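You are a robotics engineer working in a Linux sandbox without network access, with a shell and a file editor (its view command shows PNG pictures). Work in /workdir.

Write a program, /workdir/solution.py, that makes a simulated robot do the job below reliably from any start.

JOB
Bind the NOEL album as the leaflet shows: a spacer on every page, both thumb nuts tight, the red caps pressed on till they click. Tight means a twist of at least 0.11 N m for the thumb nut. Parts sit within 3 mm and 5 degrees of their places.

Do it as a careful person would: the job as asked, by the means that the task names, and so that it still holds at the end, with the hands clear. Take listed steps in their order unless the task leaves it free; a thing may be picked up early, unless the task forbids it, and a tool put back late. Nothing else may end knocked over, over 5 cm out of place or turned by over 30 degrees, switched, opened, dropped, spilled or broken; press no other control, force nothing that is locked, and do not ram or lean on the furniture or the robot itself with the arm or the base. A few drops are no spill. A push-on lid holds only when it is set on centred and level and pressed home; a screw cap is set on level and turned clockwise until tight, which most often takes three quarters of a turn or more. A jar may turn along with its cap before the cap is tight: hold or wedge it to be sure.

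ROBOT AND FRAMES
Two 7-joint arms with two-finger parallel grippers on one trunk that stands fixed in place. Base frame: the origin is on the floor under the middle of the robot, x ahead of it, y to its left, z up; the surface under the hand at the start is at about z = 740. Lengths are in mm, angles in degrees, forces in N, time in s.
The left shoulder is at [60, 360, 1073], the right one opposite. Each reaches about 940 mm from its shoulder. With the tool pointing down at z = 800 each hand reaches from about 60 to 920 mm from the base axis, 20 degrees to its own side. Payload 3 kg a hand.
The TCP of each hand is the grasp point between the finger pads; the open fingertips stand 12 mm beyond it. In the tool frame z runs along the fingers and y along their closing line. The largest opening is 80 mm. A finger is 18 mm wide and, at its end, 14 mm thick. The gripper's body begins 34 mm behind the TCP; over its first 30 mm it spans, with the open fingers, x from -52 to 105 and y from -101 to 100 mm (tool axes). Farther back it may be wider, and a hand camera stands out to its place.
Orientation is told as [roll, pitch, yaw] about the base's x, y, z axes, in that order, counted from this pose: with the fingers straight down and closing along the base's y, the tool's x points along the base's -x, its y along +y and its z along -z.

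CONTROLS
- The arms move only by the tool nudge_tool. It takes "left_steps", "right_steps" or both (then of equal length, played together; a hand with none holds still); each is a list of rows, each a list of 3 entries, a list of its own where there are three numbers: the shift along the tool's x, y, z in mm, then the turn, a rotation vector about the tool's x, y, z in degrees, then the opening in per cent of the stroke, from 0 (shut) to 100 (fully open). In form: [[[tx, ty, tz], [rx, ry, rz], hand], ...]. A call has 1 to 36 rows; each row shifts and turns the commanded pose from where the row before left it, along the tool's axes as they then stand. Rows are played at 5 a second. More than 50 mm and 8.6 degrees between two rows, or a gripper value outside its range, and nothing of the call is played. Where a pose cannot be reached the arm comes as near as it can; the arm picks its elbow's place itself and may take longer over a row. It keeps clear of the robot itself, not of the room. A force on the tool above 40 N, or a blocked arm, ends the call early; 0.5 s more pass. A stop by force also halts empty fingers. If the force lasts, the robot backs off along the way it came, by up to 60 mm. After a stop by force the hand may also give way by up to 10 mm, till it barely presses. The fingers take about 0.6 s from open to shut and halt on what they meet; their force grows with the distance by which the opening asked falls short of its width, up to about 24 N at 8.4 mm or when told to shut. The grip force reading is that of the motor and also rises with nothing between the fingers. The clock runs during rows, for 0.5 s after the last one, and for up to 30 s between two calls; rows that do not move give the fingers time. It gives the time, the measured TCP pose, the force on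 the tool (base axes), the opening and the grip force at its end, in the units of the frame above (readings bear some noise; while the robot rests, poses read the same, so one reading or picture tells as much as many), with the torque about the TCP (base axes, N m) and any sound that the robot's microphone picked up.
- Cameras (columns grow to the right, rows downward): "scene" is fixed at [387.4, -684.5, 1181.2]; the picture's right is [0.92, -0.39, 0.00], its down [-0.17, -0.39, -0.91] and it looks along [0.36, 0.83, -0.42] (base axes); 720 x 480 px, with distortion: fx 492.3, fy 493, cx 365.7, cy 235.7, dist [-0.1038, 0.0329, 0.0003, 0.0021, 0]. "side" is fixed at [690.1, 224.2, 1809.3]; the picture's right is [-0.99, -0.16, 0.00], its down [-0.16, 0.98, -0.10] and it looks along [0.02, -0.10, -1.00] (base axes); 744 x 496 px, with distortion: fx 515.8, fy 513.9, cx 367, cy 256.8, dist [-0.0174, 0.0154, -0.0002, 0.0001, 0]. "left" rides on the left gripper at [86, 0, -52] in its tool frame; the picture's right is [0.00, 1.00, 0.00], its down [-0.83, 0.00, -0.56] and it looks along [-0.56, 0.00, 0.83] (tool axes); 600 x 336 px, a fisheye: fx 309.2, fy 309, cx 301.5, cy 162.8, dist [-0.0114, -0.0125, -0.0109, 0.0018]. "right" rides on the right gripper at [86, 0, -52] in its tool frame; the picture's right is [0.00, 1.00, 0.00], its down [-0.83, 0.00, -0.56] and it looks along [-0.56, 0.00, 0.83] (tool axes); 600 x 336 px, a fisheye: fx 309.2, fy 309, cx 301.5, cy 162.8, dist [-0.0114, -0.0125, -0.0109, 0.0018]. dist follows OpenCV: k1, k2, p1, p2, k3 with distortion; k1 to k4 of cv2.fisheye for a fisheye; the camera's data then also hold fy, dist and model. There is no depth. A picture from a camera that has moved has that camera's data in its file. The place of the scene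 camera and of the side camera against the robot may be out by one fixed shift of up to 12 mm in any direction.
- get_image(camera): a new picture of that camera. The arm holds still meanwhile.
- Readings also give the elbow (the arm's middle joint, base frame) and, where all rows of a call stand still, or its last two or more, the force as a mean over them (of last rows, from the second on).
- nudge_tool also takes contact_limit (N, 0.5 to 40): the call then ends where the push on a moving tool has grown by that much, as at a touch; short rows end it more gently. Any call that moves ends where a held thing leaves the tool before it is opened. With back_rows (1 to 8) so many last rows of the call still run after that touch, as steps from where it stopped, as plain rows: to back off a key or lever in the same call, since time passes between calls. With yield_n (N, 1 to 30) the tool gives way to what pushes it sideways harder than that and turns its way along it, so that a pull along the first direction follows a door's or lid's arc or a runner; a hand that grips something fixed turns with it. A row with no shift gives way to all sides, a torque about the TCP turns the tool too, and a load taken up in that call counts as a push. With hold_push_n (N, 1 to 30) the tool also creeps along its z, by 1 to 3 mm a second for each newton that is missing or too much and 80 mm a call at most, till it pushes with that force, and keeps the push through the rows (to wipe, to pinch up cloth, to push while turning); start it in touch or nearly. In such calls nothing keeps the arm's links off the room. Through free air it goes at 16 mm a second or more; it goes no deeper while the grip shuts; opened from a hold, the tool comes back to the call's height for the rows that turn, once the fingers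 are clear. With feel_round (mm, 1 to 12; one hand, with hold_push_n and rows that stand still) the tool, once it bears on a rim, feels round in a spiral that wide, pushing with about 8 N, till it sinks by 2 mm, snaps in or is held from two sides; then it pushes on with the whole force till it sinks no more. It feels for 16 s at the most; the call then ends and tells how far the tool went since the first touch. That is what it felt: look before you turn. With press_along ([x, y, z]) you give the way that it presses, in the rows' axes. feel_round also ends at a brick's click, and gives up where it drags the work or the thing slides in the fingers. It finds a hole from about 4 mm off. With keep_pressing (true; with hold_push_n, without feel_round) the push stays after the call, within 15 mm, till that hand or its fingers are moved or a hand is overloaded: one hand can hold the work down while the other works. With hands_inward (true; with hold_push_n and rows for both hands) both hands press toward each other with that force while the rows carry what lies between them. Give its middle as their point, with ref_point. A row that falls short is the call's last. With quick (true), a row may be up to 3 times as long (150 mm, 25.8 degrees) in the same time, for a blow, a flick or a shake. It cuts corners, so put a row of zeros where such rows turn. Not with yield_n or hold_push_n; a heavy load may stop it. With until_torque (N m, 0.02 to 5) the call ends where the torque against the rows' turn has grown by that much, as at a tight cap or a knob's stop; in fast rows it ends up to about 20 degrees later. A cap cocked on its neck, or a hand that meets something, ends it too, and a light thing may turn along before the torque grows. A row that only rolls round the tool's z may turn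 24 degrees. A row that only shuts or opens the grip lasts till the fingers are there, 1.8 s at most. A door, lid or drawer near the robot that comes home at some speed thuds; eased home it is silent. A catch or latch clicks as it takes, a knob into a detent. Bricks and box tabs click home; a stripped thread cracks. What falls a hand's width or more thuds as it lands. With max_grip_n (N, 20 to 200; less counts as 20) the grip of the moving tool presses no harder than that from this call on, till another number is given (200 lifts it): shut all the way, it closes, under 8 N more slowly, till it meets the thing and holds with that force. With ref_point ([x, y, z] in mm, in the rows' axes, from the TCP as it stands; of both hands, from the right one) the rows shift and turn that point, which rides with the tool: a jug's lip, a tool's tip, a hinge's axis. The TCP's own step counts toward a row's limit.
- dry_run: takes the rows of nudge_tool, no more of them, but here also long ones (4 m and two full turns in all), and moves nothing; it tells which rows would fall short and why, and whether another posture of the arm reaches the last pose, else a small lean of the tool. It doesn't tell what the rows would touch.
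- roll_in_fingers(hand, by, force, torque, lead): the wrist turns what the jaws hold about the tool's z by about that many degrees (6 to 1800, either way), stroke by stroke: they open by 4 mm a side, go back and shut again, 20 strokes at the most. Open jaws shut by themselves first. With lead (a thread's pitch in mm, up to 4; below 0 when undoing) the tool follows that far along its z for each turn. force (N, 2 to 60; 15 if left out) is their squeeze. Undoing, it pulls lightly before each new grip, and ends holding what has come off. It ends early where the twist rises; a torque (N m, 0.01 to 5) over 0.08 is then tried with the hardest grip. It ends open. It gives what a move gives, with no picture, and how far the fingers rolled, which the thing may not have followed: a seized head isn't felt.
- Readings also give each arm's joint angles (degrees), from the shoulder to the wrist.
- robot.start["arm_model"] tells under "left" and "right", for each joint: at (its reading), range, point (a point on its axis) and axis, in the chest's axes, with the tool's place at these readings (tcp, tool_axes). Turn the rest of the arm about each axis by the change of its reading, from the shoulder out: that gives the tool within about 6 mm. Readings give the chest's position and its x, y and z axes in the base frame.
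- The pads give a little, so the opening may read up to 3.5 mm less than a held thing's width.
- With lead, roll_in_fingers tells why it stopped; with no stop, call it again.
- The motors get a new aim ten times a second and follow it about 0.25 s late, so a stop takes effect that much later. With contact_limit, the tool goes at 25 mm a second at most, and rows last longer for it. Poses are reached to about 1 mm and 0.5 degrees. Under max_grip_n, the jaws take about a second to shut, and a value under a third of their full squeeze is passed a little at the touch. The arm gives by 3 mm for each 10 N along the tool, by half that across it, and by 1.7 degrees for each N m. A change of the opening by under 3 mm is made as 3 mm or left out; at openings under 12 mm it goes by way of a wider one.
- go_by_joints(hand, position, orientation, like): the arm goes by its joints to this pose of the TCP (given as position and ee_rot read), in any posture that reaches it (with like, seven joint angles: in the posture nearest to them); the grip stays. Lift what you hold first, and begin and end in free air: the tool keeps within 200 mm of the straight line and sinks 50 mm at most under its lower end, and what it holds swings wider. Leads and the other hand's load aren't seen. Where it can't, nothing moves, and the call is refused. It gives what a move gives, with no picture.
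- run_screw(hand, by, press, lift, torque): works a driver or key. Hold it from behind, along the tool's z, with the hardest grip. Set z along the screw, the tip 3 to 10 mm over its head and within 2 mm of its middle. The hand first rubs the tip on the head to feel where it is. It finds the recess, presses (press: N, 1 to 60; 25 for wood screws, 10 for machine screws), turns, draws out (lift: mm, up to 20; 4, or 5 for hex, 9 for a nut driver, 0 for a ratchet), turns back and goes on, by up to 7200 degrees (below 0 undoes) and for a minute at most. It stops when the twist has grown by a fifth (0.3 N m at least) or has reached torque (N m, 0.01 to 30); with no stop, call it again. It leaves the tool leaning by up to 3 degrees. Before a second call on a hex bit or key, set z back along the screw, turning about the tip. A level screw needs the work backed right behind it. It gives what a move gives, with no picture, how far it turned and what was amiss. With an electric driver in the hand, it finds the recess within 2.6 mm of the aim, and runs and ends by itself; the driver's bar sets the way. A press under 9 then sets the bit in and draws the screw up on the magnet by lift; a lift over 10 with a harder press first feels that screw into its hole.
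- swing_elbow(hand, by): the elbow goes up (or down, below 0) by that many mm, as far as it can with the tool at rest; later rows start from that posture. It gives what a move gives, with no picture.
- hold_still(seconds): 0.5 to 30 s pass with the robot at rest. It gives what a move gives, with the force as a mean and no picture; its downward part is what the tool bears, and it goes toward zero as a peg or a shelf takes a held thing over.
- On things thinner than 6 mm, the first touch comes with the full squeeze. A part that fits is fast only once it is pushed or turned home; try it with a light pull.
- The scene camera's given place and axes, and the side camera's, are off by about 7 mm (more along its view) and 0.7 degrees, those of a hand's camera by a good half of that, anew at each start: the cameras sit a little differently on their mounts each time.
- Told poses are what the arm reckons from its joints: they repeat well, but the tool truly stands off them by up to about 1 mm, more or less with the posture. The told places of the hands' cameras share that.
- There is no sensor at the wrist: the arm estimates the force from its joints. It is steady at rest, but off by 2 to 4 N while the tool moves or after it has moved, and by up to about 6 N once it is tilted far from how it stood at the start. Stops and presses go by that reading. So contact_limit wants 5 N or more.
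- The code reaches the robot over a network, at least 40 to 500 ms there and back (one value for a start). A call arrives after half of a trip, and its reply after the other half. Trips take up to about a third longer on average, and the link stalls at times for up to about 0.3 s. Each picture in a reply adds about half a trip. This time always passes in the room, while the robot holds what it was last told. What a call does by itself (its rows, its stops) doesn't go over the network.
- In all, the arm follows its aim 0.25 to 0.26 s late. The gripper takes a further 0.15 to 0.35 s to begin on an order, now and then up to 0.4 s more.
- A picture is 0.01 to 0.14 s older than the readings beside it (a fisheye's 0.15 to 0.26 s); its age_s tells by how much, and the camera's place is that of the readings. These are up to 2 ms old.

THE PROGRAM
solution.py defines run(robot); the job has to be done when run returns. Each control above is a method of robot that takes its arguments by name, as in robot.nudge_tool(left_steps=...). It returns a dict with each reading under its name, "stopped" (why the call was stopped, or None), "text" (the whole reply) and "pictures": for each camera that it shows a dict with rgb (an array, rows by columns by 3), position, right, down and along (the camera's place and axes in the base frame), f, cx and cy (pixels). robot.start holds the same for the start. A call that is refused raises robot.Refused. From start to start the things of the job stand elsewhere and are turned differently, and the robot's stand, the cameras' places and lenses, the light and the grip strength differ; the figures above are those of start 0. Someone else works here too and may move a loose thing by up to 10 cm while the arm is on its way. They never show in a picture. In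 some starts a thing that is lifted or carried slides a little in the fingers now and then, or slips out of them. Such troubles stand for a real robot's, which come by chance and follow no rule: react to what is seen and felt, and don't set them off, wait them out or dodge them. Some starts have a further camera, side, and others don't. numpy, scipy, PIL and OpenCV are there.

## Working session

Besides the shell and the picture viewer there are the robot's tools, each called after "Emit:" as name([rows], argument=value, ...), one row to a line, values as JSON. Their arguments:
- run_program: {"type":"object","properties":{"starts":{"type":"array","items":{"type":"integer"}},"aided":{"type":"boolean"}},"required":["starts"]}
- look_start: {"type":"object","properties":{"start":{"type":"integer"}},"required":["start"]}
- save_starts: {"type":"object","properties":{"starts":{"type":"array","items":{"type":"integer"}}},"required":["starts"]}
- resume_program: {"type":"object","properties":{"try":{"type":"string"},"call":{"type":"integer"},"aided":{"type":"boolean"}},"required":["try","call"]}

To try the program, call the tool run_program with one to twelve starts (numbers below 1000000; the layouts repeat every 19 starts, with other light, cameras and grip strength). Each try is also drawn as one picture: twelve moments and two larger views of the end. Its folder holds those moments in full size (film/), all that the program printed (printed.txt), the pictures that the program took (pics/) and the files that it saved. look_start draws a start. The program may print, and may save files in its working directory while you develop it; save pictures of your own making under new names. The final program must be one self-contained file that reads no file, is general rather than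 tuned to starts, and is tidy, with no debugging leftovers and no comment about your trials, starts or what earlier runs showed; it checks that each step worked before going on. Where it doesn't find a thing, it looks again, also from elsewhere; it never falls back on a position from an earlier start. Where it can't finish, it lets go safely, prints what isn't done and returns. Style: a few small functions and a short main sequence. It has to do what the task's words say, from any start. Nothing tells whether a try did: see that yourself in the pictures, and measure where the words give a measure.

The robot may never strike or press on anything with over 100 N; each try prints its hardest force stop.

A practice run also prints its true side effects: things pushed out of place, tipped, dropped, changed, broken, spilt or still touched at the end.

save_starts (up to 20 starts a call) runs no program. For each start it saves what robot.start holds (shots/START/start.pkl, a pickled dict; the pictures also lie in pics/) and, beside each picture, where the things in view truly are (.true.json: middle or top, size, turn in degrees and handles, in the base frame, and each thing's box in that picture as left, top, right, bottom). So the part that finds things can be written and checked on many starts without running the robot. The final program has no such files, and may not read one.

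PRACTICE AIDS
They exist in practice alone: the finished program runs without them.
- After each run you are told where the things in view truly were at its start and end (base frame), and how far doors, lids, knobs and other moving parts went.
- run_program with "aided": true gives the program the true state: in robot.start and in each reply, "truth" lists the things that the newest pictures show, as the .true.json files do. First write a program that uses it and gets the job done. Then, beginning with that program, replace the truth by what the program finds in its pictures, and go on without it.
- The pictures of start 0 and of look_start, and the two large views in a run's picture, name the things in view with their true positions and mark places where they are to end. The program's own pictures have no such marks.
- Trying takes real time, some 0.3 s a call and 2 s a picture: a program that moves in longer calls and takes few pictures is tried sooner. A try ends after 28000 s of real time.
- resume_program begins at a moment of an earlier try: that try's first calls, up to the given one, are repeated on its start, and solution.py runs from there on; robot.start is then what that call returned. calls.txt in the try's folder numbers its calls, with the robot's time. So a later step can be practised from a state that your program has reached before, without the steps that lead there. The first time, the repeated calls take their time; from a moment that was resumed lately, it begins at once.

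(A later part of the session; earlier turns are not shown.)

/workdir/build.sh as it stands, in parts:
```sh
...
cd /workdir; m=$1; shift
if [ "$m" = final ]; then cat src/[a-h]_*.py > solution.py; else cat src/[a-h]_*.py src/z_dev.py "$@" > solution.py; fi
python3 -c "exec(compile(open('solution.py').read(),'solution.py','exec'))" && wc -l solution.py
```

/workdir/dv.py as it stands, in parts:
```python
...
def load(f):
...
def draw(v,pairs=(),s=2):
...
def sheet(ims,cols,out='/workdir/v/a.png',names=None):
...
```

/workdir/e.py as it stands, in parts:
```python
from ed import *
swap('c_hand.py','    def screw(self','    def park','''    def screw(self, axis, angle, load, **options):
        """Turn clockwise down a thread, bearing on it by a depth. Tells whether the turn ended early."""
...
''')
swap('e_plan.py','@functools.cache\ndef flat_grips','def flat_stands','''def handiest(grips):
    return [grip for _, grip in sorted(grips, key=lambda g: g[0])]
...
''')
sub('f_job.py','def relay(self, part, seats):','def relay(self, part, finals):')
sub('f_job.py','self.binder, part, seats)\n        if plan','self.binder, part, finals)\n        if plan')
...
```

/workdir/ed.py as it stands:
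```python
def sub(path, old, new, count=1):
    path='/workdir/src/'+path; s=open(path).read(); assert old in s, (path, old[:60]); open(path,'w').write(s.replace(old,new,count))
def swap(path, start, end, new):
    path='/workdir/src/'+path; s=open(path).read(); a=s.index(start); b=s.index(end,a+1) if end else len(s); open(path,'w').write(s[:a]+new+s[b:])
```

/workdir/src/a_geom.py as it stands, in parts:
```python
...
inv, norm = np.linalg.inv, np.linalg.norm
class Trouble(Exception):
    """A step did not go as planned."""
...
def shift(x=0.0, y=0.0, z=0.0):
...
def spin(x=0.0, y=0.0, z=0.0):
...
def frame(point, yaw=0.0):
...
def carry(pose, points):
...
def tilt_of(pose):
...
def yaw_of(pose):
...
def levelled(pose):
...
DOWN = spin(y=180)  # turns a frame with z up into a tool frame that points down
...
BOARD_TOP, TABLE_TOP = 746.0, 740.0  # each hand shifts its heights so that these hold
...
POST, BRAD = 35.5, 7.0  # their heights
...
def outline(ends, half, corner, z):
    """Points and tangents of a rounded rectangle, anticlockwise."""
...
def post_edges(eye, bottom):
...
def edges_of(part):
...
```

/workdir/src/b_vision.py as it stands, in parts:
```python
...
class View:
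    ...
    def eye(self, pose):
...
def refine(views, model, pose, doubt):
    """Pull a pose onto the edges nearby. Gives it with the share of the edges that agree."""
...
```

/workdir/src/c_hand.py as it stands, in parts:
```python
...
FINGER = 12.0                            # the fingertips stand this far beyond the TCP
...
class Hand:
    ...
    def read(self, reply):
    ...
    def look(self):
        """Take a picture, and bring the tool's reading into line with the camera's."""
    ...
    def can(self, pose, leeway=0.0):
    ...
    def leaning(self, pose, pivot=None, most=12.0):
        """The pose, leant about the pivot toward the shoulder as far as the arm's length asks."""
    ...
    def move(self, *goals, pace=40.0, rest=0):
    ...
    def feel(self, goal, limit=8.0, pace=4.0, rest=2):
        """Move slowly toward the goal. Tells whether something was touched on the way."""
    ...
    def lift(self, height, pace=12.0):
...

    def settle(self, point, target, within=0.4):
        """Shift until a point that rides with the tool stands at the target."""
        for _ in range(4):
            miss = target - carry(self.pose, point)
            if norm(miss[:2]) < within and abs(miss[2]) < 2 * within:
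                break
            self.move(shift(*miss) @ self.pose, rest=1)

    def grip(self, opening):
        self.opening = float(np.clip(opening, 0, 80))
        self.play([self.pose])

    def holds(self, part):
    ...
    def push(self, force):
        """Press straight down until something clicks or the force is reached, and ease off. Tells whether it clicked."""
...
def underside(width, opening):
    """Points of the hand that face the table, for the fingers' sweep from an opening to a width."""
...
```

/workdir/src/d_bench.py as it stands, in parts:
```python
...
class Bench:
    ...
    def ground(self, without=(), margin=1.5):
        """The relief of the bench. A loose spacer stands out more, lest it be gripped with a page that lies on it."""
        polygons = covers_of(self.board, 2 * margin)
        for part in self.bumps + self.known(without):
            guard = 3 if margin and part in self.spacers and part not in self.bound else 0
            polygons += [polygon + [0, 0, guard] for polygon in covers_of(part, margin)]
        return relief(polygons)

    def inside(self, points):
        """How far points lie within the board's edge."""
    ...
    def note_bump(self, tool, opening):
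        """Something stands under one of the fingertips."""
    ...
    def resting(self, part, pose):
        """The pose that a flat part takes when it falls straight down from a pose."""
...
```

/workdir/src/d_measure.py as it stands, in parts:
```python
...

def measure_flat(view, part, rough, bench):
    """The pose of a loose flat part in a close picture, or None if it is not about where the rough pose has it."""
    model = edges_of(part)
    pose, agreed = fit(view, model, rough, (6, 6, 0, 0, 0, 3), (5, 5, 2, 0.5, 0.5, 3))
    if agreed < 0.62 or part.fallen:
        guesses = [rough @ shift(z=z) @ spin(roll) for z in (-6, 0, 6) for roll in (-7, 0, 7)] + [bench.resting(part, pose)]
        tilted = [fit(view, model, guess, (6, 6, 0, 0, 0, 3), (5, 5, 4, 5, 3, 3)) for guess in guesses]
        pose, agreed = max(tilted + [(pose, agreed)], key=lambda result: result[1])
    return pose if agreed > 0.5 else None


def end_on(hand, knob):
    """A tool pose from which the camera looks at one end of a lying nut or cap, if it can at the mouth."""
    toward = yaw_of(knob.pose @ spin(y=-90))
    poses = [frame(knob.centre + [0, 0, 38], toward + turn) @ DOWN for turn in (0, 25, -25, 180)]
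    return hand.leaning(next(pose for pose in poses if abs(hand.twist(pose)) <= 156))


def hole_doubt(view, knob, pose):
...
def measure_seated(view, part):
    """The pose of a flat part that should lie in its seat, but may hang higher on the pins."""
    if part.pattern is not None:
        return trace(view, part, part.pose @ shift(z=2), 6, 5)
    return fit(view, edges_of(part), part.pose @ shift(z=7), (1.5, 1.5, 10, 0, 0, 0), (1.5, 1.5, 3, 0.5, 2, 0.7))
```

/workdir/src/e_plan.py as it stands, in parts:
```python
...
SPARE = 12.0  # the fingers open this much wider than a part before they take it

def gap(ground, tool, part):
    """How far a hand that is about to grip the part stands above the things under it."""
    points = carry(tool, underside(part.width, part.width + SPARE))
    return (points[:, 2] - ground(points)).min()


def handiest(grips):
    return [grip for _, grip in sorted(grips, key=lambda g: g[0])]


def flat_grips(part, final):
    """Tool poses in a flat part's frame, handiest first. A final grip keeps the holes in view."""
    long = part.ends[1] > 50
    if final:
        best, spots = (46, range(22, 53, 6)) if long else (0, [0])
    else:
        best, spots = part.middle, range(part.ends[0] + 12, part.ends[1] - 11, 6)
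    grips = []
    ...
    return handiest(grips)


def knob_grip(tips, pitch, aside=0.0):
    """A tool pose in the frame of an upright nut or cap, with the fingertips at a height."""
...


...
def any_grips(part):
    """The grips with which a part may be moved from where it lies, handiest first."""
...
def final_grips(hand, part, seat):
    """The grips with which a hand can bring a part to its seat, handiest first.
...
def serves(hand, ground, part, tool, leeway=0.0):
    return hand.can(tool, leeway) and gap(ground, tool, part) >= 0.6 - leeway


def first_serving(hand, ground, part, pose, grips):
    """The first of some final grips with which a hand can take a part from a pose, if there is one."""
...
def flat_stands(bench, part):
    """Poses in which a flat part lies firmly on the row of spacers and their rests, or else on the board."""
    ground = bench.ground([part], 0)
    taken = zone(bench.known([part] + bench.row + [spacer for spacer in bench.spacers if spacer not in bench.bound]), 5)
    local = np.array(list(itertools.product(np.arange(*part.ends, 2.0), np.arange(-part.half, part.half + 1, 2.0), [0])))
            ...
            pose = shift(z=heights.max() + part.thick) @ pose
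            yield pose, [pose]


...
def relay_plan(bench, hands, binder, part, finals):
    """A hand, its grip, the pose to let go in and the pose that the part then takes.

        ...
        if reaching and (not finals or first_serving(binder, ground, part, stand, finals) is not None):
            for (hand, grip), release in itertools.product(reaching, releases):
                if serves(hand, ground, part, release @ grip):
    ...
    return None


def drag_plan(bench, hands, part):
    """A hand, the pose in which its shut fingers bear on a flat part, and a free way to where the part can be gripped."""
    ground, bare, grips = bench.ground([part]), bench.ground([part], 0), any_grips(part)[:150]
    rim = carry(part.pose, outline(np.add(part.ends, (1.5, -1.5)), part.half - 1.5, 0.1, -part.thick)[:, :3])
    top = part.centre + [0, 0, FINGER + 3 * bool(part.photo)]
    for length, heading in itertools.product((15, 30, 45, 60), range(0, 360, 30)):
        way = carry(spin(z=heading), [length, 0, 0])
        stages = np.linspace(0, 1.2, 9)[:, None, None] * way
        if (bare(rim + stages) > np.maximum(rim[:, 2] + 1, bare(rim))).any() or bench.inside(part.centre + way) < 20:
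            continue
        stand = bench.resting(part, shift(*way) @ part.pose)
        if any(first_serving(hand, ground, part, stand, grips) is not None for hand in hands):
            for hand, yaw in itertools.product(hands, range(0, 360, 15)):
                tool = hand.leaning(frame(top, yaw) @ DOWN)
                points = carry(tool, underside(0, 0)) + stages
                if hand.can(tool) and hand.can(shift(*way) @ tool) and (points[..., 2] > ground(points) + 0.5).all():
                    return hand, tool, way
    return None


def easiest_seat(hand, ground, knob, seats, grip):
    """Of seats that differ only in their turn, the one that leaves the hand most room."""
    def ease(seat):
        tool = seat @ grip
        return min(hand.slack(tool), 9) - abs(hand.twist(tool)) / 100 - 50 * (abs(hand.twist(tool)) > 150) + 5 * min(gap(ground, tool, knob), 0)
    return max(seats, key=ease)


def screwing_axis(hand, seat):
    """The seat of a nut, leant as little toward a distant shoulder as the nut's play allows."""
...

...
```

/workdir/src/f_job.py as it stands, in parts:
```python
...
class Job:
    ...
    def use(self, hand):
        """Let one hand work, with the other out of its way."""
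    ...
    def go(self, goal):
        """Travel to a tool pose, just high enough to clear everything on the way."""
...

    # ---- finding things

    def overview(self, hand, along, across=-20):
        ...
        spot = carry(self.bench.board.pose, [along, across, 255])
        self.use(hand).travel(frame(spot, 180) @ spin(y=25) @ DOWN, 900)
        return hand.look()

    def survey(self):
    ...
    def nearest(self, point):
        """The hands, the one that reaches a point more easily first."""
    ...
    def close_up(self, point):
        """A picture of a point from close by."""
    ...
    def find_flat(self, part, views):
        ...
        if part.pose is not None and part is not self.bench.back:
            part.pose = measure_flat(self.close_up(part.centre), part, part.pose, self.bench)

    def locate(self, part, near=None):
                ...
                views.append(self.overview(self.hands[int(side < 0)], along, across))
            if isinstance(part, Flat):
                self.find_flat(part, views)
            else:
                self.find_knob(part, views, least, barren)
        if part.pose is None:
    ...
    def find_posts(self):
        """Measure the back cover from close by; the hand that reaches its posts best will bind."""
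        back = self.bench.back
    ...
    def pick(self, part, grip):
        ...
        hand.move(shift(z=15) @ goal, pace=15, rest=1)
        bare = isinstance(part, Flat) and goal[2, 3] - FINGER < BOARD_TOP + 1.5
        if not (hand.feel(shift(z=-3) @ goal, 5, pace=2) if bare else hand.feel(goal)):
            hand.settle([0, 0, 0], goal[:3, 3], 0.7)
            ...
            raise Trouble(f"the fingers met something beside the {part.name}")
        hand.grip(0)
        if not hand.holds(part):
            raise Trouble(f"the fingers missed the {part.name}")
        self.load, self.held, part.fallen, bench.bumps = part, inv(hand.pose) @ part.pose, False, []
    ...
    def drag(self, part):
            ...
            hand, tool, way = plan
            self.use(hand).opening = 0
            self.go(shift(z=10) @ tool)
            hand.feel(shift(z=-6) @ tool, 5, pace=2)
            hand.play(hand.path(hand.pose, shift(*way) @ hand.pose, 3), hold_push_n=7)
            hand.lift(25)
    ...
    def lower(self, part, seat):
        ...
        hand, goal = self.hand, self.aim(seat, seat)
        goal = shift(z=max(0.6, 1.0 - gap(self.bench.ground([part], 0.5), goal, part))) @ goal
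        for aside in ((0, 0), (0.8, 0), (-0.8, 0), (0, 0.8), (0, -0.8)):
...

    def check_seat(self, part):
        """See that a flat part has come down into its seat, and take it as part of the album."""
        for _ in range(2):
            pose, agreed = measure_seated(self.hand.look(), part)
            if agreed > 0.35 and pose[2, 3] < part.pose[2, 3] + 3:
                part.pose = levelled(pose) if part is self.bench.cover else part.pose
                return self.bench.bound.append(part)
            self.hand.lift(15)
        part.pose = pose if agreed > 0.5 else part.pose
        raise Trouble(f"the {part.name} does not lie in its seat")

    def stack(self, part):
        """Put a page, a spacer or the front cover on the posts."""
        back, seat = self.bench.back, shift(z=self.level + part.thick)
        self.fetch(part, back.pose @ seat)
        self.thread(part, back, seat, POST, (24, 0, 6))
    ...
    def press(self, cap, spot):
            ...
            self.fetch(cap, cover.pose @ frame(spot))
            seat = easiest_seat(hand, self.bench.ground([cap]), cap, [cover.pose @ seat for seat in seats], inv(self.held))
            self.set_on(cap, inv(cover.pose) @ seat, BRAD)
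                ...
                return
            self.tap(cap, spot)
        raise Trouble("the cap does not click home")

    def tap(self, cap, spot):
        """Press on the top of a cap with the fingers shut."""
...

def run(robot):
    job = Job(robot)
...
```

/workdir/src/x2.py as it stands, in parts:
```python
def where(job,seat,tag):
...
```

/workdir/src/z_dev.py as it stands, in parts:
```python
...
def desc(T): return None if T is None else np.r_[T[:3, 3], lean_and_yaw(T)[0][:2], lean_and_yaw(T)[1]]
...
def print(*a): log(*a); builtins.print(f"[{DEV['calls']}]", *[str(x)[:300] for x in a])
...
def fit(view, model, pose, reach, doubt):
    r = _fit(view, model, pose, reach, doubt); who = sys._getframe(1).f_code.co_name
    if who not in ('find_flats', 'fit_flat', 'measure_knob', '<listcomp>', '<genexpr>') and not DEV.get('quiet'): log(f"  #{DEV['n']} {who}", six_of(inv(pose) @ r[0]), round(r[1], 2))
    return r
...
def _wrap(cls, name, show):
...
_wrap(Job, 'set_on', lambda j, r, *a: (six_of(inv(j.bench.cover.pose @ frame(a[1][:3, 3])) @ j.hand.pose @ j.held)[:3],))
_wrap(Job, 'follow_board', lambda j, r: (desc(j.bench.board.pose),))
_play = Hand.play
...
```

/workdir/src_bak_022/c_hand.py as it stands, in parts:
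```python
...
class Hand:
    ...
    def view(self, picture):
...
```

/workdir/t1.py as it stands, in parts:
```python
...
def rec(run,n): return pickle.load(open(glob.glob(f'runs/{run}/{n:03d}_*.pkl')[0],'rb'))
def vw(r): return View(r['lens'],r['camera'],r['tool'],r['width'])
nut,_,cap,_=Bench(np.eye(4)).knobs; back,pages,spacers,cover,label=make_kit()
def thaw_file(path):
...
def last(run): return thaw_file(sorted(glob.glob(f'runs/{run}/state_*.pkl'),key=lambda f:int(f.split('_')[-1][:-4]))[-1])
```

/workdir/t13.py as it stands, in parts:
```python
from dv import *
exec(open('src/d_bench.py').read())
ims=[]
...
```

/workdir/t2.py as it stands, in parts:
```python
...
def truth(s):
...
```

View /workdir/v/a.png

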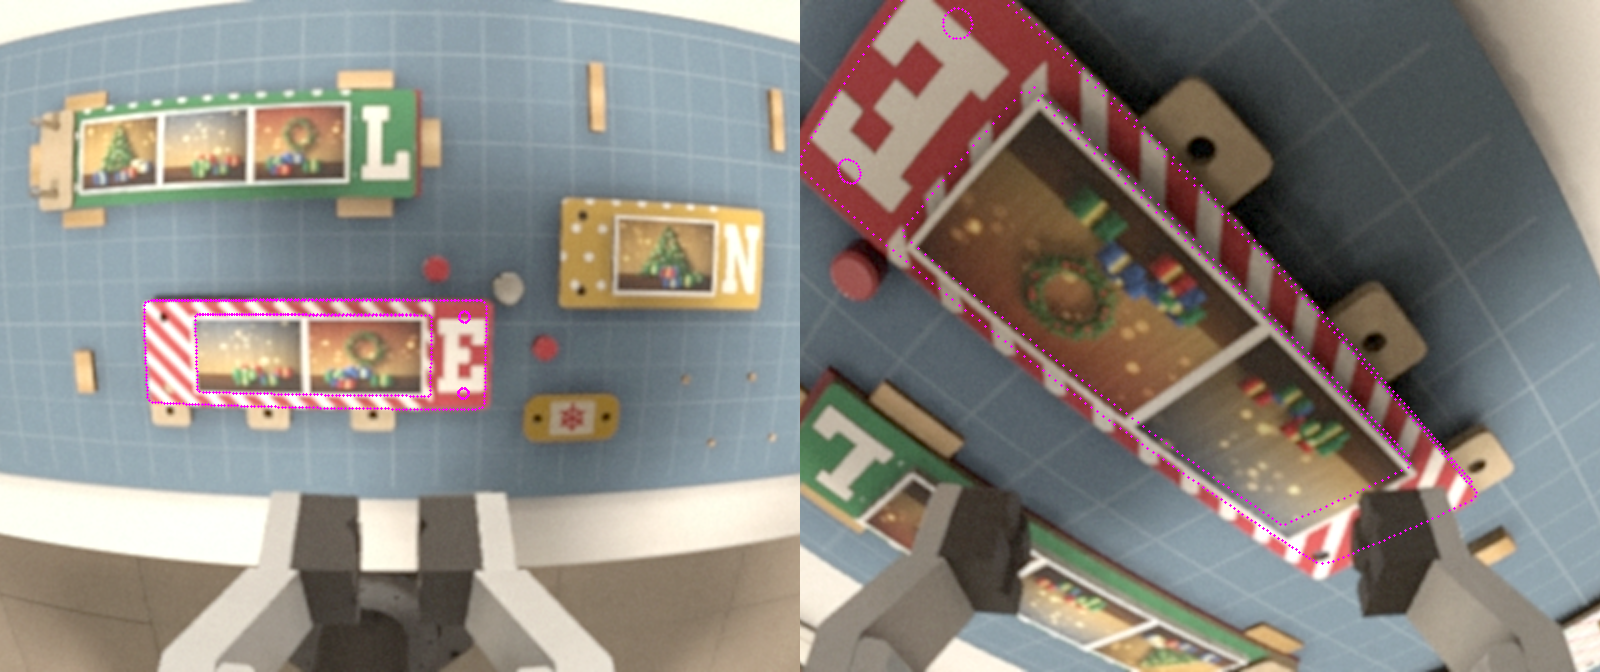

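```bash
cd /workdir && cat > /tmp/e9.py <<'EOF'
from ed import *
# close look at flats
swap('d_measure.py', '''        guesses = [rough @ shift(z=z)''', '''def end_on(''', '''        ground, turned = bench.ground([part], 0), rough @ shift(2 * part.middle) @ spin(z=180)
        guesses = [end @ shift(z=z) @ spin(roll) for end in ([rough, turned] if part.middle else [rough])
                   for z in (-6, 0, 6) for roll in (-7, 0, 7)] + [bench.resting(part, pose)]
        results = [fit(view, model, guess, (6, 6, 0, 0, 0, 3), (5, 5, 4, 5, 3, 3)) for guess in guesses] + [(pose, agreed)]
        centres = np.array([carry(pose, [part.middle, 0, 0]) for pose, _ in results])
        sunk = np.maximum(np.minimum(ground(centres), BOARD_TOP) - centres[:, 2], 0)
        pose, agreed = results[np.argmax([agreed for _, agreed in results] - sunk / 20)]
    return pose if agreed > 0.5 else None


''')
sub('d_measure.py', '''(1.5, 1.5, 10, 0, 0, 0), (1.5, 1.5, 3, 0.5, 2, 0.7))''', '''(1, 1, 10, 0, 0, 0), (0.1, 0.1, 3, 0.5, 2, 0.7))''')
# settling
swap('c_hand.py', '    def settle(', '    def grip(', '''    def settle(self, point, target, within=0.4):
        """Shift until a point that rides with the tool stands at the target, or something is in the way."""
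        before = np.inf
        for _ in range(4):
            miss = target - carry(self.pose, point)
            if (norm(miss[:2]) < within and abs(miss[2]) < 2 * within) or norm(miss) > max(1.2, 0.8 * before):
                break
            self.move(shift(*miss) @ self.pose, rest=1)
            before = norm(miss)

''')
swap('f_job.py', '''        if not (hand.feel(shift(z=-3) @ goal, 5, pace=2) if bare''', '''        hand.grip(0)
        if not hand.holds(part):
            raise Trouble(f"the fingers missed''', '''        touched = hand.feel(shift(z=-3) @ goal, 5, pace=2) if bare else hand.feel(goal)
        if not touched:
            hand.settle([0, 0, 0], goal[:3, 3], 0.7)
        if hand.pose[2, 3] > goal[2, 3] + 1.5:
            bench.note_bump(hand.pose, hand.width)
            raise Trouble(f"the fingers met something beside the {part.name}")
        if touched:
            hand.lift(0.5)
''')
# grips for tilted parts
swap('e_plan.py', 'def gap(ground, tool, part):', 'def handiest(', '''def gap(ground, tool, width):
    """How far a hand that is about to grip something of a width stands above the things under it."""
    points = carry(tool, underside(width, width + SPARE))
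    return (points[:, 2] - ground(points)).min()


''')
sub('e_plan.py', '''gap(ground, tool, part) >= 0.6''', '''gap(ground, tool, part.width) >= 0.6''')
sub('e_plan.py', '''min(gap(ground, tool, knob), 0)''', '''min(gap(ground, tool, width), 0)''')
sub('e_plan.py', '''def easiest_seat(hand, ground, knob, seats, grip):''', '''def easiest_seat(hand, ground, width, seats, grip):''')
sub('f_job.py', '''gap(self.bench.ground([part], 0.5), goal, part)''', '''gap(self.bench.ground([part], 0.5), goal, part.width)''')
sub('f_job.py', '''easiest_seat(hand, self.bench.ground([cap]), cap, [''', '''easiest_seat(hand, self.bench.ground([cap]), cap.width, [''')
swap('e_plan.py', 'def flat_grips(part, final):', 'def knob_grip(', '''def flat_grips(part, final, rolls=(0, 1.5, -1.5, 3, -3, 4.5, -4.5), pitches=(0, 5, -5)):
    """Tool poses in a flat part's frame, handiest first. A final grip keeps the holes in view."""
    if final:
        best, spots = (46, range(22, 53, 6)) if part.ends[1] > 50 else (0, [0])
    else:
        best, spots = part.middle, range(part.ends[0] + 12, part.ends[1] - 11, 6)
    grips = []
    for flip, roll, pitch in itertools.product((0,) if final else (0, 180), rolls, pitches):
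        tool = spin(roll, pitch) @ spin(z=flip) @ shift(z=FINGER) @ DOWN
        for x, lap in itertools.product(spots, (2.5, 1, -0.8)):
            sink = part.thick + lap + part.half * abs(np.sin(np.radians(roll)))
            cost = abs(x - best) / 15 + abs(roll) + abs(pitch) / 4 + (2.5 - lap) ** 2 / 2 + flip / 1000
            grips.append((cost, shift(x, 0, -sink) @ tool))
    return handiest(grips)


''')
sub('e_plan.py', '''    if isinstance(part, Flat):
        return flat_grips(part, False)
''', '''    if isinstance(part, Flat):
        plumb = -np.degrees(np.arcsin(part.pose[2, 1]))
        return flat_grips(part, False) + flat_grips(part, False, [roll for roll in plumb + np.arange(-3, 4) if 5 < abs(roll) < 17])
''')
sub('e_plan.py', '''    """Poses in which a flat part lies firmly on the row of spacers and their rests, or else on the board."""''',
'''    """Poses in which a flat part lies firmly on the row of spacers and their rests, or else on the board.

    With each come the poses in which it may be let go: flat, or with one edge raised if it is held aslant."""''')
sub('e_plan.py', '''            yield pose, [pose]
''', '''            yield pose, [pose @ shift(z=part.half * abs(np.sin(np.radians(roll)))) @ spin(roll) for roll in (0, 5, -5, 10, -10, 15, -15)]
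''')
sub('e_plan.py', '''itertools.product(reaching, releases):''', '''itertools.product(reaching, releases):''')
swap('e_plan.py', 'def drag_plan(', 'def easiest_seat(', '''def drag_plan(bench, hands, part):
    """A hand, the pose in which its shut fingers bear on a flat part, and a free way to where the part can be gripped."""
    ground, bare, grips = bench.ground([part]), bench.ground([part], 0), flat_grips(part, False, [0], [0])
    rim = carry(part.pose, outline(np.add(part.ends, (1.5, -1.5)), part.half - 1.5, 0.1, -part.thick)[:, :3])
    for length, heading in itertools.product(range(14, 80, 8), range(0, 360, 15)):
        way = carry(spin(z=heading), [length, 0, 0])
        stages = np.linspace(0, 1.1, 12)[:, None, None] * way
        if (bare(rim + stages) > np.maximum(rim[:, 2] + 1, bare(rim))).any() or bench.inside(part.centre + way) < 20:
            continue
        stand = shift(*way[:2], BOARD_TOP + part.thick - part.pose[2, 3]) @ levelled(part.pose)
        for hand in (hand for hand in hands if first_serving(hand, ground, part, stand, grips) is not None):
            tool = fingertips(hand, ground, part.centre + [0, 0, 3 * bool(part.photo)])
            points = carry(tool, underside(0, 0)) + stages
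            if hand.can(tool) and (points[..., 2] > ground(points) + 0.5).all():
                return hand, tool, way
    return None


''')
sub('e_plan.py', '''def screwing_axis(''', '''def fingertips(hand, ground, point):
    """The handiest pose of the shut fingers with their tips at a point."""
    tips = shift(z=FINGER) @ DOWN
    return hand.leaning(easiest_seat(hand, ground, 0, [frame(point, yaw) for yaw in range(0, 360, 10)], tips) @ tips, point)


def screwing_axis(''')
# touching
sub('f_job.py', '''    # ---- finding things
''', '''    def touch(self, tool, above):
        """Lower the shut fingers from above toward a pose until they meet something. Gives how far over the pose that is."""
        self.hand.opening = 0
        self.go(shift(z=above) @ tool)
        self.hand.feel(shift(z=-5) @ tool, 5, pace=2)
        return (self.hand.pose - tool)[2, 3]

    # ---- finding things
''')
sub('f_job.py', '''            self.use(hand).opening = 0
            self.go(shift(z=10) @ tool)
            hand.feel(shift(z=-6) @ tool, 5, pace=2)
''', '''            self.use(hand)
            self.touch(tool, 12)
''')
swap('f_job.py', '    def check_seat(self, part):', '    def stack(', '''    def check_seat(self, part):
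        """See that a flat part has come down into its seat, or else press it down and feel. Then it is part of the album."""
        hand, bench = self.hand, self.bench
        pose, agreed = measure_seated(hand.look(), part)
        if agreed < 0.35 or pose[2, 3] > part.pose[2, 3] + 3:
            height = self.touch(fingertips(hand, bench.ground(), part.pose[:3, 3]), POST + 8 - self.level)
            hand.lift(40)
            if not -0.6 * part.thick < height < 2.5:
                part.pose, part.fallen = pose, True
                raise Trouble(f"the {part.name} does not lie in its seat")
        elif part is bench.cover:
            part.pose = levelled(pose)
        bench.bound.append(part)

''')
swap('f_job.py', '    def tap(self, cap, spot):', 'def run(', '''    def tap(self, cap):
        """Press on the top of a cap with the fingers shut."""
        hand = self.use(self.binder)
        self.touch(fingertips(hand, self.bench.ground(), carry(cap.pose, [0, 0, cap.height])), 5)
        cap.fast |= hand.push(30)
        hand.lift(12)
        hand.grip(30)


''')
sub('f_job.py', 'self.tap(cap, spot)', 'self.tap(cap)')
sub('z_dev.py', '''_wrap(Job, 'follow_board',''', '''_wrap(Job, 'touch', lambda j, r, *a: (round(r, 2),))
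_wrap(Job, 'follow_board',''')
sub('z_dev.py', '''('find_flats', 'fit_flat', 'measure_knob',''', '''('find_flats', 'fit_flat', 'measure_knob', 'measure_pinned',''')
EOF
python3 /tmp/e9.py && ./build.sh dev && cat > t25.py <<'EOF'
exec(open('/workdir/t1.py').read())
for s,name in((40,'page N'),(51,'page N'),(54,'page E')):
    f=sorted(glob.glob(f'runs/022_start{s}/[0-9]*_close_up.pkl'))[-1]; r=pickle.load(open(f,'rb')); job=last(f'022_start{s}'); b=job.bench
    part=[p for p in b.flats if p.name==name][0]; part.pose=dict(r['poses'])[name]; t=time.time(); part.pose=measure_flat(vw(r),part,part.pose,b)
    print(s,desc(part.pose),time.time()-t); t=time.time()
    fin=final_grips(job.binder,part,b.back.pose@shift(z=job.level+3))
    p=relay_plan(b,job.nearest(part.centre),job.binder,part,fin); print('  relay',p and (p[0].name,desc(p[1]@DOWN),desc(p[2]),desc(p[3])),time.time()-t); t=time.time()
    p=drag_plan(b,job.nearest(part.centre),part); print('  drag',p and (p[0].name,desc(p[1]@DOWN),p[2]),time.time()-t)
r=rec('022_start54',37); b=thaw_file('runs/022_start54/state_109.pkl').bench; p=b.pages[1]; print(desc(measure_flat(vw(r),p,dict(r['poses'])['page E'],b)))
EOF
python3 t25.py
```

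```text
1863 solution.py
40 [695.87 217.34 754.95  -0.05  11.97 -89.44] 3.7005441188812256
  relay ('left', array([36.  , -2.49,  3.32, 11.97, -0.  , -0.  ]), array([678.04, 216.65, 761.21,  -0.12,  10.  , -89.31]), array([678.04, 216.65, 756.  ,   0.  ,   0.  , -89.31])) 0.6033902168273926
  drag ('left', array([696.4 , 163.35, 769.89,  -0.  ,  -0.  , -60.  ]), array([14.,  0.,  0.])) 0.021083831787109375
51 [756.6  117.06 761.41   2.16 -23.46 -85.16] 3.278648614883423
  relay None 0.4585576057434082
  drag ('left', array([761.19,  63.26, 776.26,  -0.  ,  -0.  , -30.  ]), array([-11.91,  44.43,   0.  ])) 0.6116683483123779
54 [713.95  64.58 754.85   1.18  14.78 -95.  ] 3.905916690826416
  relay None 1.0095233917236328
  drag ('right', array([706.47, -21.1 , 770.02,   0.  ,  -0.  ,  80.  ]), array([14.,  0.,  0.])) 0.025147438049316406
[689.98  68.17 767.55  -0.09   8.34 -90.31]
```

```bash
cd /workdir && cat > /tmp/e10.py <<'EOF'
from ed import *
sub('e_plan.py', '''        if (bare(rim + stages) > np.maximum(rim[:, 2] + 1, bare(rim))).any() or bench.inside(part.centre + way) < 20:
''', '''        if (bare(rim + stages) > np.maximum(rim[:, 2] + 1, bare(rim))).any() or (bare(rim + way) != BOARD_TOP).any():
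''')
EOF
python3 /tmp/e10.py; cat >> t25.py <<'EOF'
job=last('022_start54'); b=job.bench; part=b.pages[1]; f=sorted(glob.glob(f'runs/022_start54/[0-9]*_close_up.pkl'))[-1]; r=pickle.load(open(f,'rb')); part.pose=measure_flat(vw(r),part,dict(r['poses'])['page E'],b)
g=b.ground([part]); G=any_grips(part)
for h in job.hands: print(h.name,sorted([round(gap(g,part.pose@x,60),1) for x in G if h.can(part.pose@x)])[-5:])
print([desc(s[0])[:3] for s in itertools.islice(flat_stands(b,part),3)], [desc(s.pose) for s in b.spacers])
EOF
python3 t25.py | tail -9
```

```text
  relay None 0.46200108528137207
  drag ('left', array([761.19,  63.26, 776.26,  -0.  ,  -0.  , -30.  ]), array([-27.  ,  46.77,   0.  ])) 0.34243321418762207
54 [713.95  64.58 754.85   1.18  14.78 -95.  ] 4.0250115394592285
  relay None 0.9465482234954834
  drag None 0.038297414779663086
[689.98  68.17 767.55  -0.09   8.34 -90.31]
left [np.float64(-0.5), np.float64(-0.4), np.float64(-0.4), np.float64(-0.4), np.float64(-0.4)]
right [np.float64(-0.5), np.float64(-0.4), np.float64(-0.4), np.float64(-0.4), np.float64(-0.4)]
[array([678.15,  91.86, 760.34]), array([678.15,  96.86, 760.34]), array([678.14,  86.86, 760.34])] [array([678.05, -54.34, 757.34,   0.  ,   0.  ,  90.28]), array([811.51, 139.3 , 755.3 ,   0.  ,   0.  , -90.07]), array([680.21,  65.66, 756.71,   0.  ,   0.  ,  90.2 ]), array([678.04,   5.86, 757.26,   0.  ,   0.  ,  89.84])]
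```

```bash
cd /workdir && cat > /tmp/e11.py <<'EOF'
from ed import *
swap('d_measure.py', 'def measure_flat(', 'def end_on(', '''def measure_flat(view, part, rough, bench):
    """The pose of a loose flat part in a close picture, or None if it is not about where the rough pose has it."""
    def sunk(pose):
        rim = carry(pose, outline(part.ends, part.half, 0.1, -part.thick)[:, :3])
        return (np.where(bench.inside(rim) > 0, BOARD_TOP, TABLE_TOP) - rim[:, 2]).max(initial=0)

    model = edges_of(part)
    results = [fit(view, model, rough, (6, 6, 0, 0, 0, 3), (5, 5, 2, 0.5, 0.5, 3))]
    if results[0][1] < 0.62 or part.fallen:
        ends = [rough, rough @ shift(2 * part.middle) @ spin(z=180)] if part.middle else [rough]
        guesses = [end @ shift(z=z) @ spin(roll) for end in ends for z in (-6, 0, 6) for roll in (-7, 0, 7)]
        guesses.append(bench.resting(part, results[0][0]))
        results += [fit(view, model, guess, (6, 6, 0, 0, 0, 3), (5, 5, 4, 5, 3, 3)) for guess in guesses]
    pose, agreed = max(results, key=lambda result: result[1] - sunk(result[0]) / 40)
    return shift(z=sunk(pose)) @ pose if agreed > 0.5 else None


''')
sub('f_job.py', '''goal[2, 3] - FINGER < BOARD_TOP + 1.5''', '''gap(lambda points: BOARD_TOP, goal, part.width) < 2.2''')
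EOF
python3 /tmp/e11.py; python3 t25.py | head -10; awk -F'[][]' '$2>=110 && $2<=195' runs/022_start49/log.txt | grep -E "follow_album|Mishap|located|INJECT" | cut -c1-140
```

```text
40 [695.87 217.34 755.29  -0.05  11.97 -89.44] 3.6121628284454346
  relay ('left', array([36.  , -2.28,  3.87, 10.97, -0.  , -0.  ]), array([678.04, 216.65, 761.21,  -0.12,  10.  , -89.31]), array([678.04, 216.65, 756.  ,   0.  ,   0.  , -89.31])) 0.5919303894042969
  drag ('left', array([696.4 , 163.35, 770.23,  -0.  ,  -0.  , -60.  ]), array([-3.62, 13.52,  0.  ])) 0.020350217819213867
51 [756.6  117.06 761.41   2.16 -23.46 -85.16] 2.9757063388824463
  relay None 0.44983553886413574
  drag ('left', array([761.19,  63.26, 776.26,  -0.  ,  -0.  , -30.  ]), array([-27.  ,  46.77,   0.  ])) 0.33742332458496094
54 [710.24  64.64 763.48   1.71  18.46 -94.76] 3.8385932445526123
  relay ('right', array([ 60.  ,  -0.94,   7.41,   4.5 ,   0.  , 180.  ]), array([678.15,  91.86, 760.34,   0.  ,   0.  , -90.07]), array([678.15,  91.86, 760.34,   0.  ,   0.  , -90.07])) 0.4647176265716553
  drag ('right', array([703.07, -21.06, 778.23,   0.  ,  -0.  ,  70.  ]), array([38.,  0.,  0.])) 0.03480100631713867
[689.98  68.17 767.55  -0.09   8.34 -90.31]
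[110]   INJECTED DROP page L row 8 of 11 [808.81 113.48 793.39  -0.15   0.15 -90.36]
[110] Mishap: injected drop
[120]   located page L [809.54 114.48 751.52  -0.68  -0.05 -90.89] near [808.5   90.94 800.29]
[133]   #47 follow_album [ 1.23 -3.38  0.02 -0.   -0.   -0.03] 0.2
[133]   #47 follow_album [-11.35  -3.89   0.11   0.    -0.     0.11] 0.26
[133] Mishap: the album is not where it was
[152]   INJECTED DROP page L row 2 of 6 [809.7  113.29 792.87  -0.44   0.06 -90.46]
[152] Mishap: injected drop
[162]   located page L [807.11 111.7  756.08   0.3    2.17 -90.31] near [809.25  74.83 803.63]
[173]   #59 follow_album [-4.28 -2.67  0.08  0.   -0.   -0.02] 0.22
[173]   #59 follow_album [-11.55  -2.57  -0.5    0.    -0.    -0.  ] 0.27
[173] Mishap: the album is not where it was
[190]   #64 follow_album [-4.88 -2.2  -0.   -0.    0.   -0.02] 0.2
[190]   #64 follow_album [13.27 10.9   0.11 -0.   -0.    0.03] 0.29
[190] Mishap: the album is not where it was
```

```bash
cd /workdir && awk -F'[][]' '$2>=120 && $2<=215' runs/022_start49/log.txt | grep -v -E "measure_flat|follow_board|recover" | cut -c1-110 | head -40; cat > t26.py <<'EOF'
exec(open('/workdir/t1.py').read())
ims=[]
for n in (47,64):
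    r=rec('022_start49',n); v=vw(r); P=dict(r['poses'])['back cover']
    ims.append(draw(v,[(lambda e:post_edges(e,1),P),(edges_of(pages[0]),r['tool']@r['held'])],2)[:, 200:1000])
sheet(ims,2)
EOF
python3 t26.py
```

```text
[120]   located page L [809.54 114.48 751.52  -0.68  -0.05 -90.89] near [808.5   90.94 800.29]
[120] stack page L left t=267.0 real=347
[126] pick page L left 
[131]   #46 measure_held [ 0.09 -0.18 -0.19 -0.16  0.17  0.2 ] 0.64
[131] thread page L back cover left 
[133]   #47 measure_held [ 0.01  0.05 -0.14  0.04  0.01  0.05] 0.62
[133]   #47 follow_album [ 1.23 -3.38  0.02 -0.   -0.   -0.03] 0.2
[133]   #47 follow_album [-11.35  -3.89   0.11   0.    -0.     0.11] 0.26
[133] Mishap: the album is not where it was
[134] put left 
[136]   #48 measure_held [ 0.04 -0.21  0.21 -0.08 -0.14 -0.15] 0.63
[141] stack page L left t=315.4 real=401
[143] pick page L left 
[149]   #51 measure_held [ 0.36 -0.1  -0.15 -0.1   0.17  0.06] 0.68
[149] thread page L back cover left 
[152]   INJECTED DROP page L row 2 of 6 [809.7  113.29 792.87  -0.44   0.06 -90.46]
[152] Mishap: injected drop
[162]   located page L [807.11 111.7  756.08   0.3    2.17 -90.31] near [809.25  74.83 803.63]
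[162] stack page L left t=355.4 real=447
[166] pick page L left 
[171]   #58 measure_held [ 0.08  0.69 -0.2   0.07 -0.06  0.03] 0.66
[171] thread page L back cover left 
[173]   #59 measure_held [ 0.24 -0.01 -0.04 -0.17 -0.09 -0.1 ] 0.66
[173]   #59 follow_album [-4.28 -2.67  0.08  0.   -0.   -0.02] 0.22
[173]   #59 follow_album [-11.55  -2.57  -0.5    0.    -0.    -0.  ] 0.27
[173] Mishap: the album is not where it was
[174] put left 
[176]   #60 measure_held [-0.26 -0.01  0.15  0.05  0.15  0.04] 0.67
[181] stack page L left t=391.4 real=491
[183] pick page L left 
[188]   #63 measure_held [ 0.13 -0.12 -0.42 -0.02  0.12  0.01] 0.66
[188] thread page L back cover left 
[190]   #64 measure_held [ 0.12  0.    0.07 -0.03 -0.16  0.01] 0.66
[190]   #64 follow_album [-4.88 -2.2  -0.   -0.    0.   -0.02] 0.2
[190]   #64 follow_album [13.27 10.9   0.11 -0.   -0.    0.03] 0.29
[190] Mishap: the album is not where it was
[191] put left 
[193]   #65 measure_held [ 0.04  0.    0.08  0.02 -0.04 -0.03] 0.67
[198] stack page L left t=419.9 real=523
[200] pick page L left 
```

View /workdir/v/a.png

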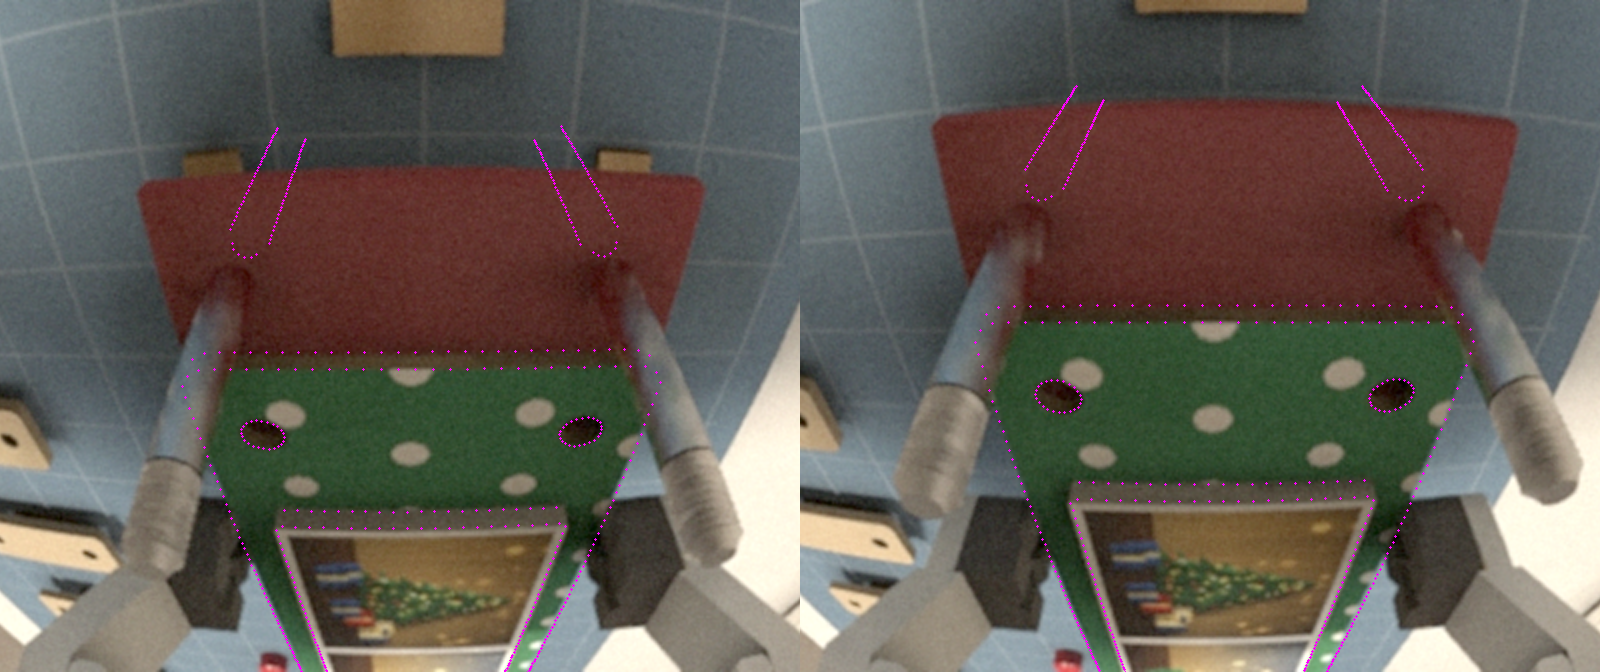

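```bash
cd /workdir && cat > /tmp/e12.py <<'EOF'
from ed import *
swap('d_measure.py', 'def measure_flat(', 'def end_on(', '''def measure_flat(view, part, rough, bench, others=()):
    """The pose of a loose flat part in a close picture, or None if it is not about where the rough pose has it.

    Other pictures of it help to tell how it is tilted."""
    def sunk(pose):
        rim = carry(pose, outline(part.ends, part.half, 0.1, -part.thick)[:, :3])
        return (np.where(bench.inside(rim) > 0, BOARD_TOP, TABLE_TOP) - rim[:, 2]).max(initial=0)

    model, doubt = edges_of(part), (5, 5, 4, 5, 3, 3)
    results = [fit(view, model, rough, (6, 6, 0, 0, 0, 3), (5, 5, 2, 0.5, 0.5, 3))]
    if results[0][1] < 0.62 or others:
        ends = [rough, rough @ shift(2 * part.middle) @ spin(z=180)] if part.middle else [rough]
        guesses = [end @ shift(z=z) @ spin(roll) for end in ends for z in (-6, 0, 6) for roll in (-8, 0, 8)]
        results += [fit(view, model, guess, (6, 6, 0, 0, 0, 3), doubt) for guess in guesses + [bench.resting(part, results[0][0])]]
    if others:
        results = [refine([view, *others], model, pose, doubt) for pose, _ in results]
    pose, agreed = max(results, key=lambda result: result[1] - sunk(result[0]) / 80)
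    return shift(z=sunk(pose)) @ pose if agreed > 0.5 else None


''')
sub('f_job.py', '''            part.pose = measure_flat(self.close_up(part.centre), part, part.pose, self.bench)''',
'''            above = min(views, key=lambda view: norm(view.eye(part.pose @ shift(part.middle))))
            part.pose = measure_flat(self.close_up(part.centre), part, part.pose, self.bench, [above])''')
sub('e_plan.py', '''(2.5, 1, -0.8)):''', '''(2.5, 1, -0.8, 1.3 - part.thick)):''')
sub('d_bench.py', '''A loose spacer stands out more, lest it be gripped with a page that lies on it."""''', '''A loose spacer or the back cover stands out more, lest it be gripped with a page on it."""''')
sub('d_bench.py', '''            guard = 3 if margin and part in self.spacers and part not in self.bound else 0
            polygons += [polygon + [0, 0, guard] for''', '''            guard = 3 if part in self.spacers and part not in self.bound else 0.8 * (part is self.back)
            polygons += [polygon + [0, 0, guard * (margin > 0)] for''')
EOF
python3 /tmp/e12.py; cat > t27.py <<'EOF'
exec(open('/workdir/t1.py').read())
import re
for run in sys.argv[1:]:
  for d in sorted(glob.glob(f'runs/{run}*')):
    T=pickle.load(open(d+'/truth.pkl','rb')); files=sorted(glob.glob(d+'/[0-9]*.pkl')); pics=[tr for c,n,tr in T if n=='get_image']
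    seen=set()
    for i,f in enumerate(files):
        if 'close_up' in f and 'overview' in files[i-1] and i>12:
            r=pickle.load(open(f,'rb')); o=[pickle.load(open(g,'rb')) for g in files[i-2:i]]
            b=thaw_file(d+'/state_43.pkl' if glob.glob(d+'/state_43.pkl') else sorted(glob.glob(d+'/state_*'))[1]).bench
            for p,(k,P),(_,Q) in zip(b.flats,r['poses'],o[1]['poses']): p.pose=P; p.new=P is not None and Q is None
            part=[p for p in b.flats if p.new]
            if not part: continue
            part=part[0]; key=(part.name,tuple((part.centre//15)[:2]))
            if key in seen: continue
            seen.add(key)
            above=min(map(vw,o),key=lambda v:norm(v.eye(part.pose@shift(part.middle))))
            P=measure_flat(vw(r),part,part.pose,b,[above])
            if P is None: print(d[-7:],f[-16:-13],part.name,None); continue
            c=carry(P,[part.middle,0,-part.thick/2+1.5*bool(part.photo)]); t=min([t for c_,n,tr in T for t in tr if t['name'].split()[-1] in ('page','strip','cover','plate') and abs(t['centre'][0]-c[0])<9 and abs(t['centre'][1]-c[1])<9],key=lambda t:norm(t['centre']-c),default=None)
            print(d[-7:],f[-16:-13],part.name,t and (c-t['centre']).round(1),round(tilt_of(P)),t and t.get('tilt'),round(yaw_of(P)))
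EOF
python3 t27.py 022
```

```text
start38 027 page L [-0.8 -0.9  0.5] 1 0 -90
start38 046 page E [-0.8 -0.6  0.4] 1 0 -89
start38 056 spacer [-0.6 -0.7  0.2] 2 0 90
start38 072 spacer [-0.9 -0.6  0.5] 1 0 91
start39 027 page L [-1.4  1.7  1.2] 1 0 -91
start39 034 page L [-0.6  1.7  1.1] 1 0 -90
start39 062 spacer [-0.3  2.1  0.8] 2 0 90
start39 072 spacer [-0.4 -0.9 -0.1] 1 0 89
start39 078 spacer [-0.9  1.7  0.7] 12 12 91
start39 081 spacer [-0.5  0.6 -1.4] 11 20 96
start39 094 spacer [-1. -1.  0.] 13 26 104
start40 063 page N [-1.7  0.1  0.2] 12 12 -89
start43 055 spacer None
start43 060 spacer [ 1.1 -0.  -0.3] 30 30 88
start43 066 spacer [-1.   0.9  0.6] 26 26 90
start43 069 spacer [0.1 0.6 0.5] 24 24 90
start43 081 spacer [-0.2  1.1  0.6] 1 0 90
start43 084 spacer [0.3 0.6 1.1] 1 0 90
start43 112 spacer None
start43 118 spacer None
start43 123 spacer None
start43 135 spacer None
start43 141 spacer None
start43 146 spacer None
start43 158 spacer None
start43 169 spacer None
start43 175 spacer None
start43 180 spacer None
start43 186 spacer None
start43 192 spacer None
start43 203 spacer None
start43 209 spacer None
start43 214 spacer None
start43 223 spacer None
start43 233 spacer None
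start49 028 page L [-1.4 -2.   0.1] 9 9 -91
start49 043 page L [-1.4 -0.7  0.2] 0 0 -91
start51 057 spacer [ 0.7 -0.7  0.5] 1 0 90
start51 063 spacer [ 0.3 -0.6  0.7] 1 0 90
start51 075 spacer [ 0.3 -0.5  0.8] 1 0 90
start51 081 spacer [-0.1 -1.4  1.1] 1 0 91
start51 095 page N [ 0.2 -0.7  0.1] 24 24 -85
start52 027 page L [0.1 1.7 0.2] 11 11 -90
start52 046 page E [-0.4  1.7 -1. ] 8 8 -93
start52 058 spacer [0.5 1.3 1. ] 8 8 90
start52 080 spacer [-0.4  1.6  0.7] 7 7 90
start54 037 page E [-1.4  0.6 -0.5] 0 0 -90
start54 068 page E [0.3 1.6 0.4] 17 14 -95
```

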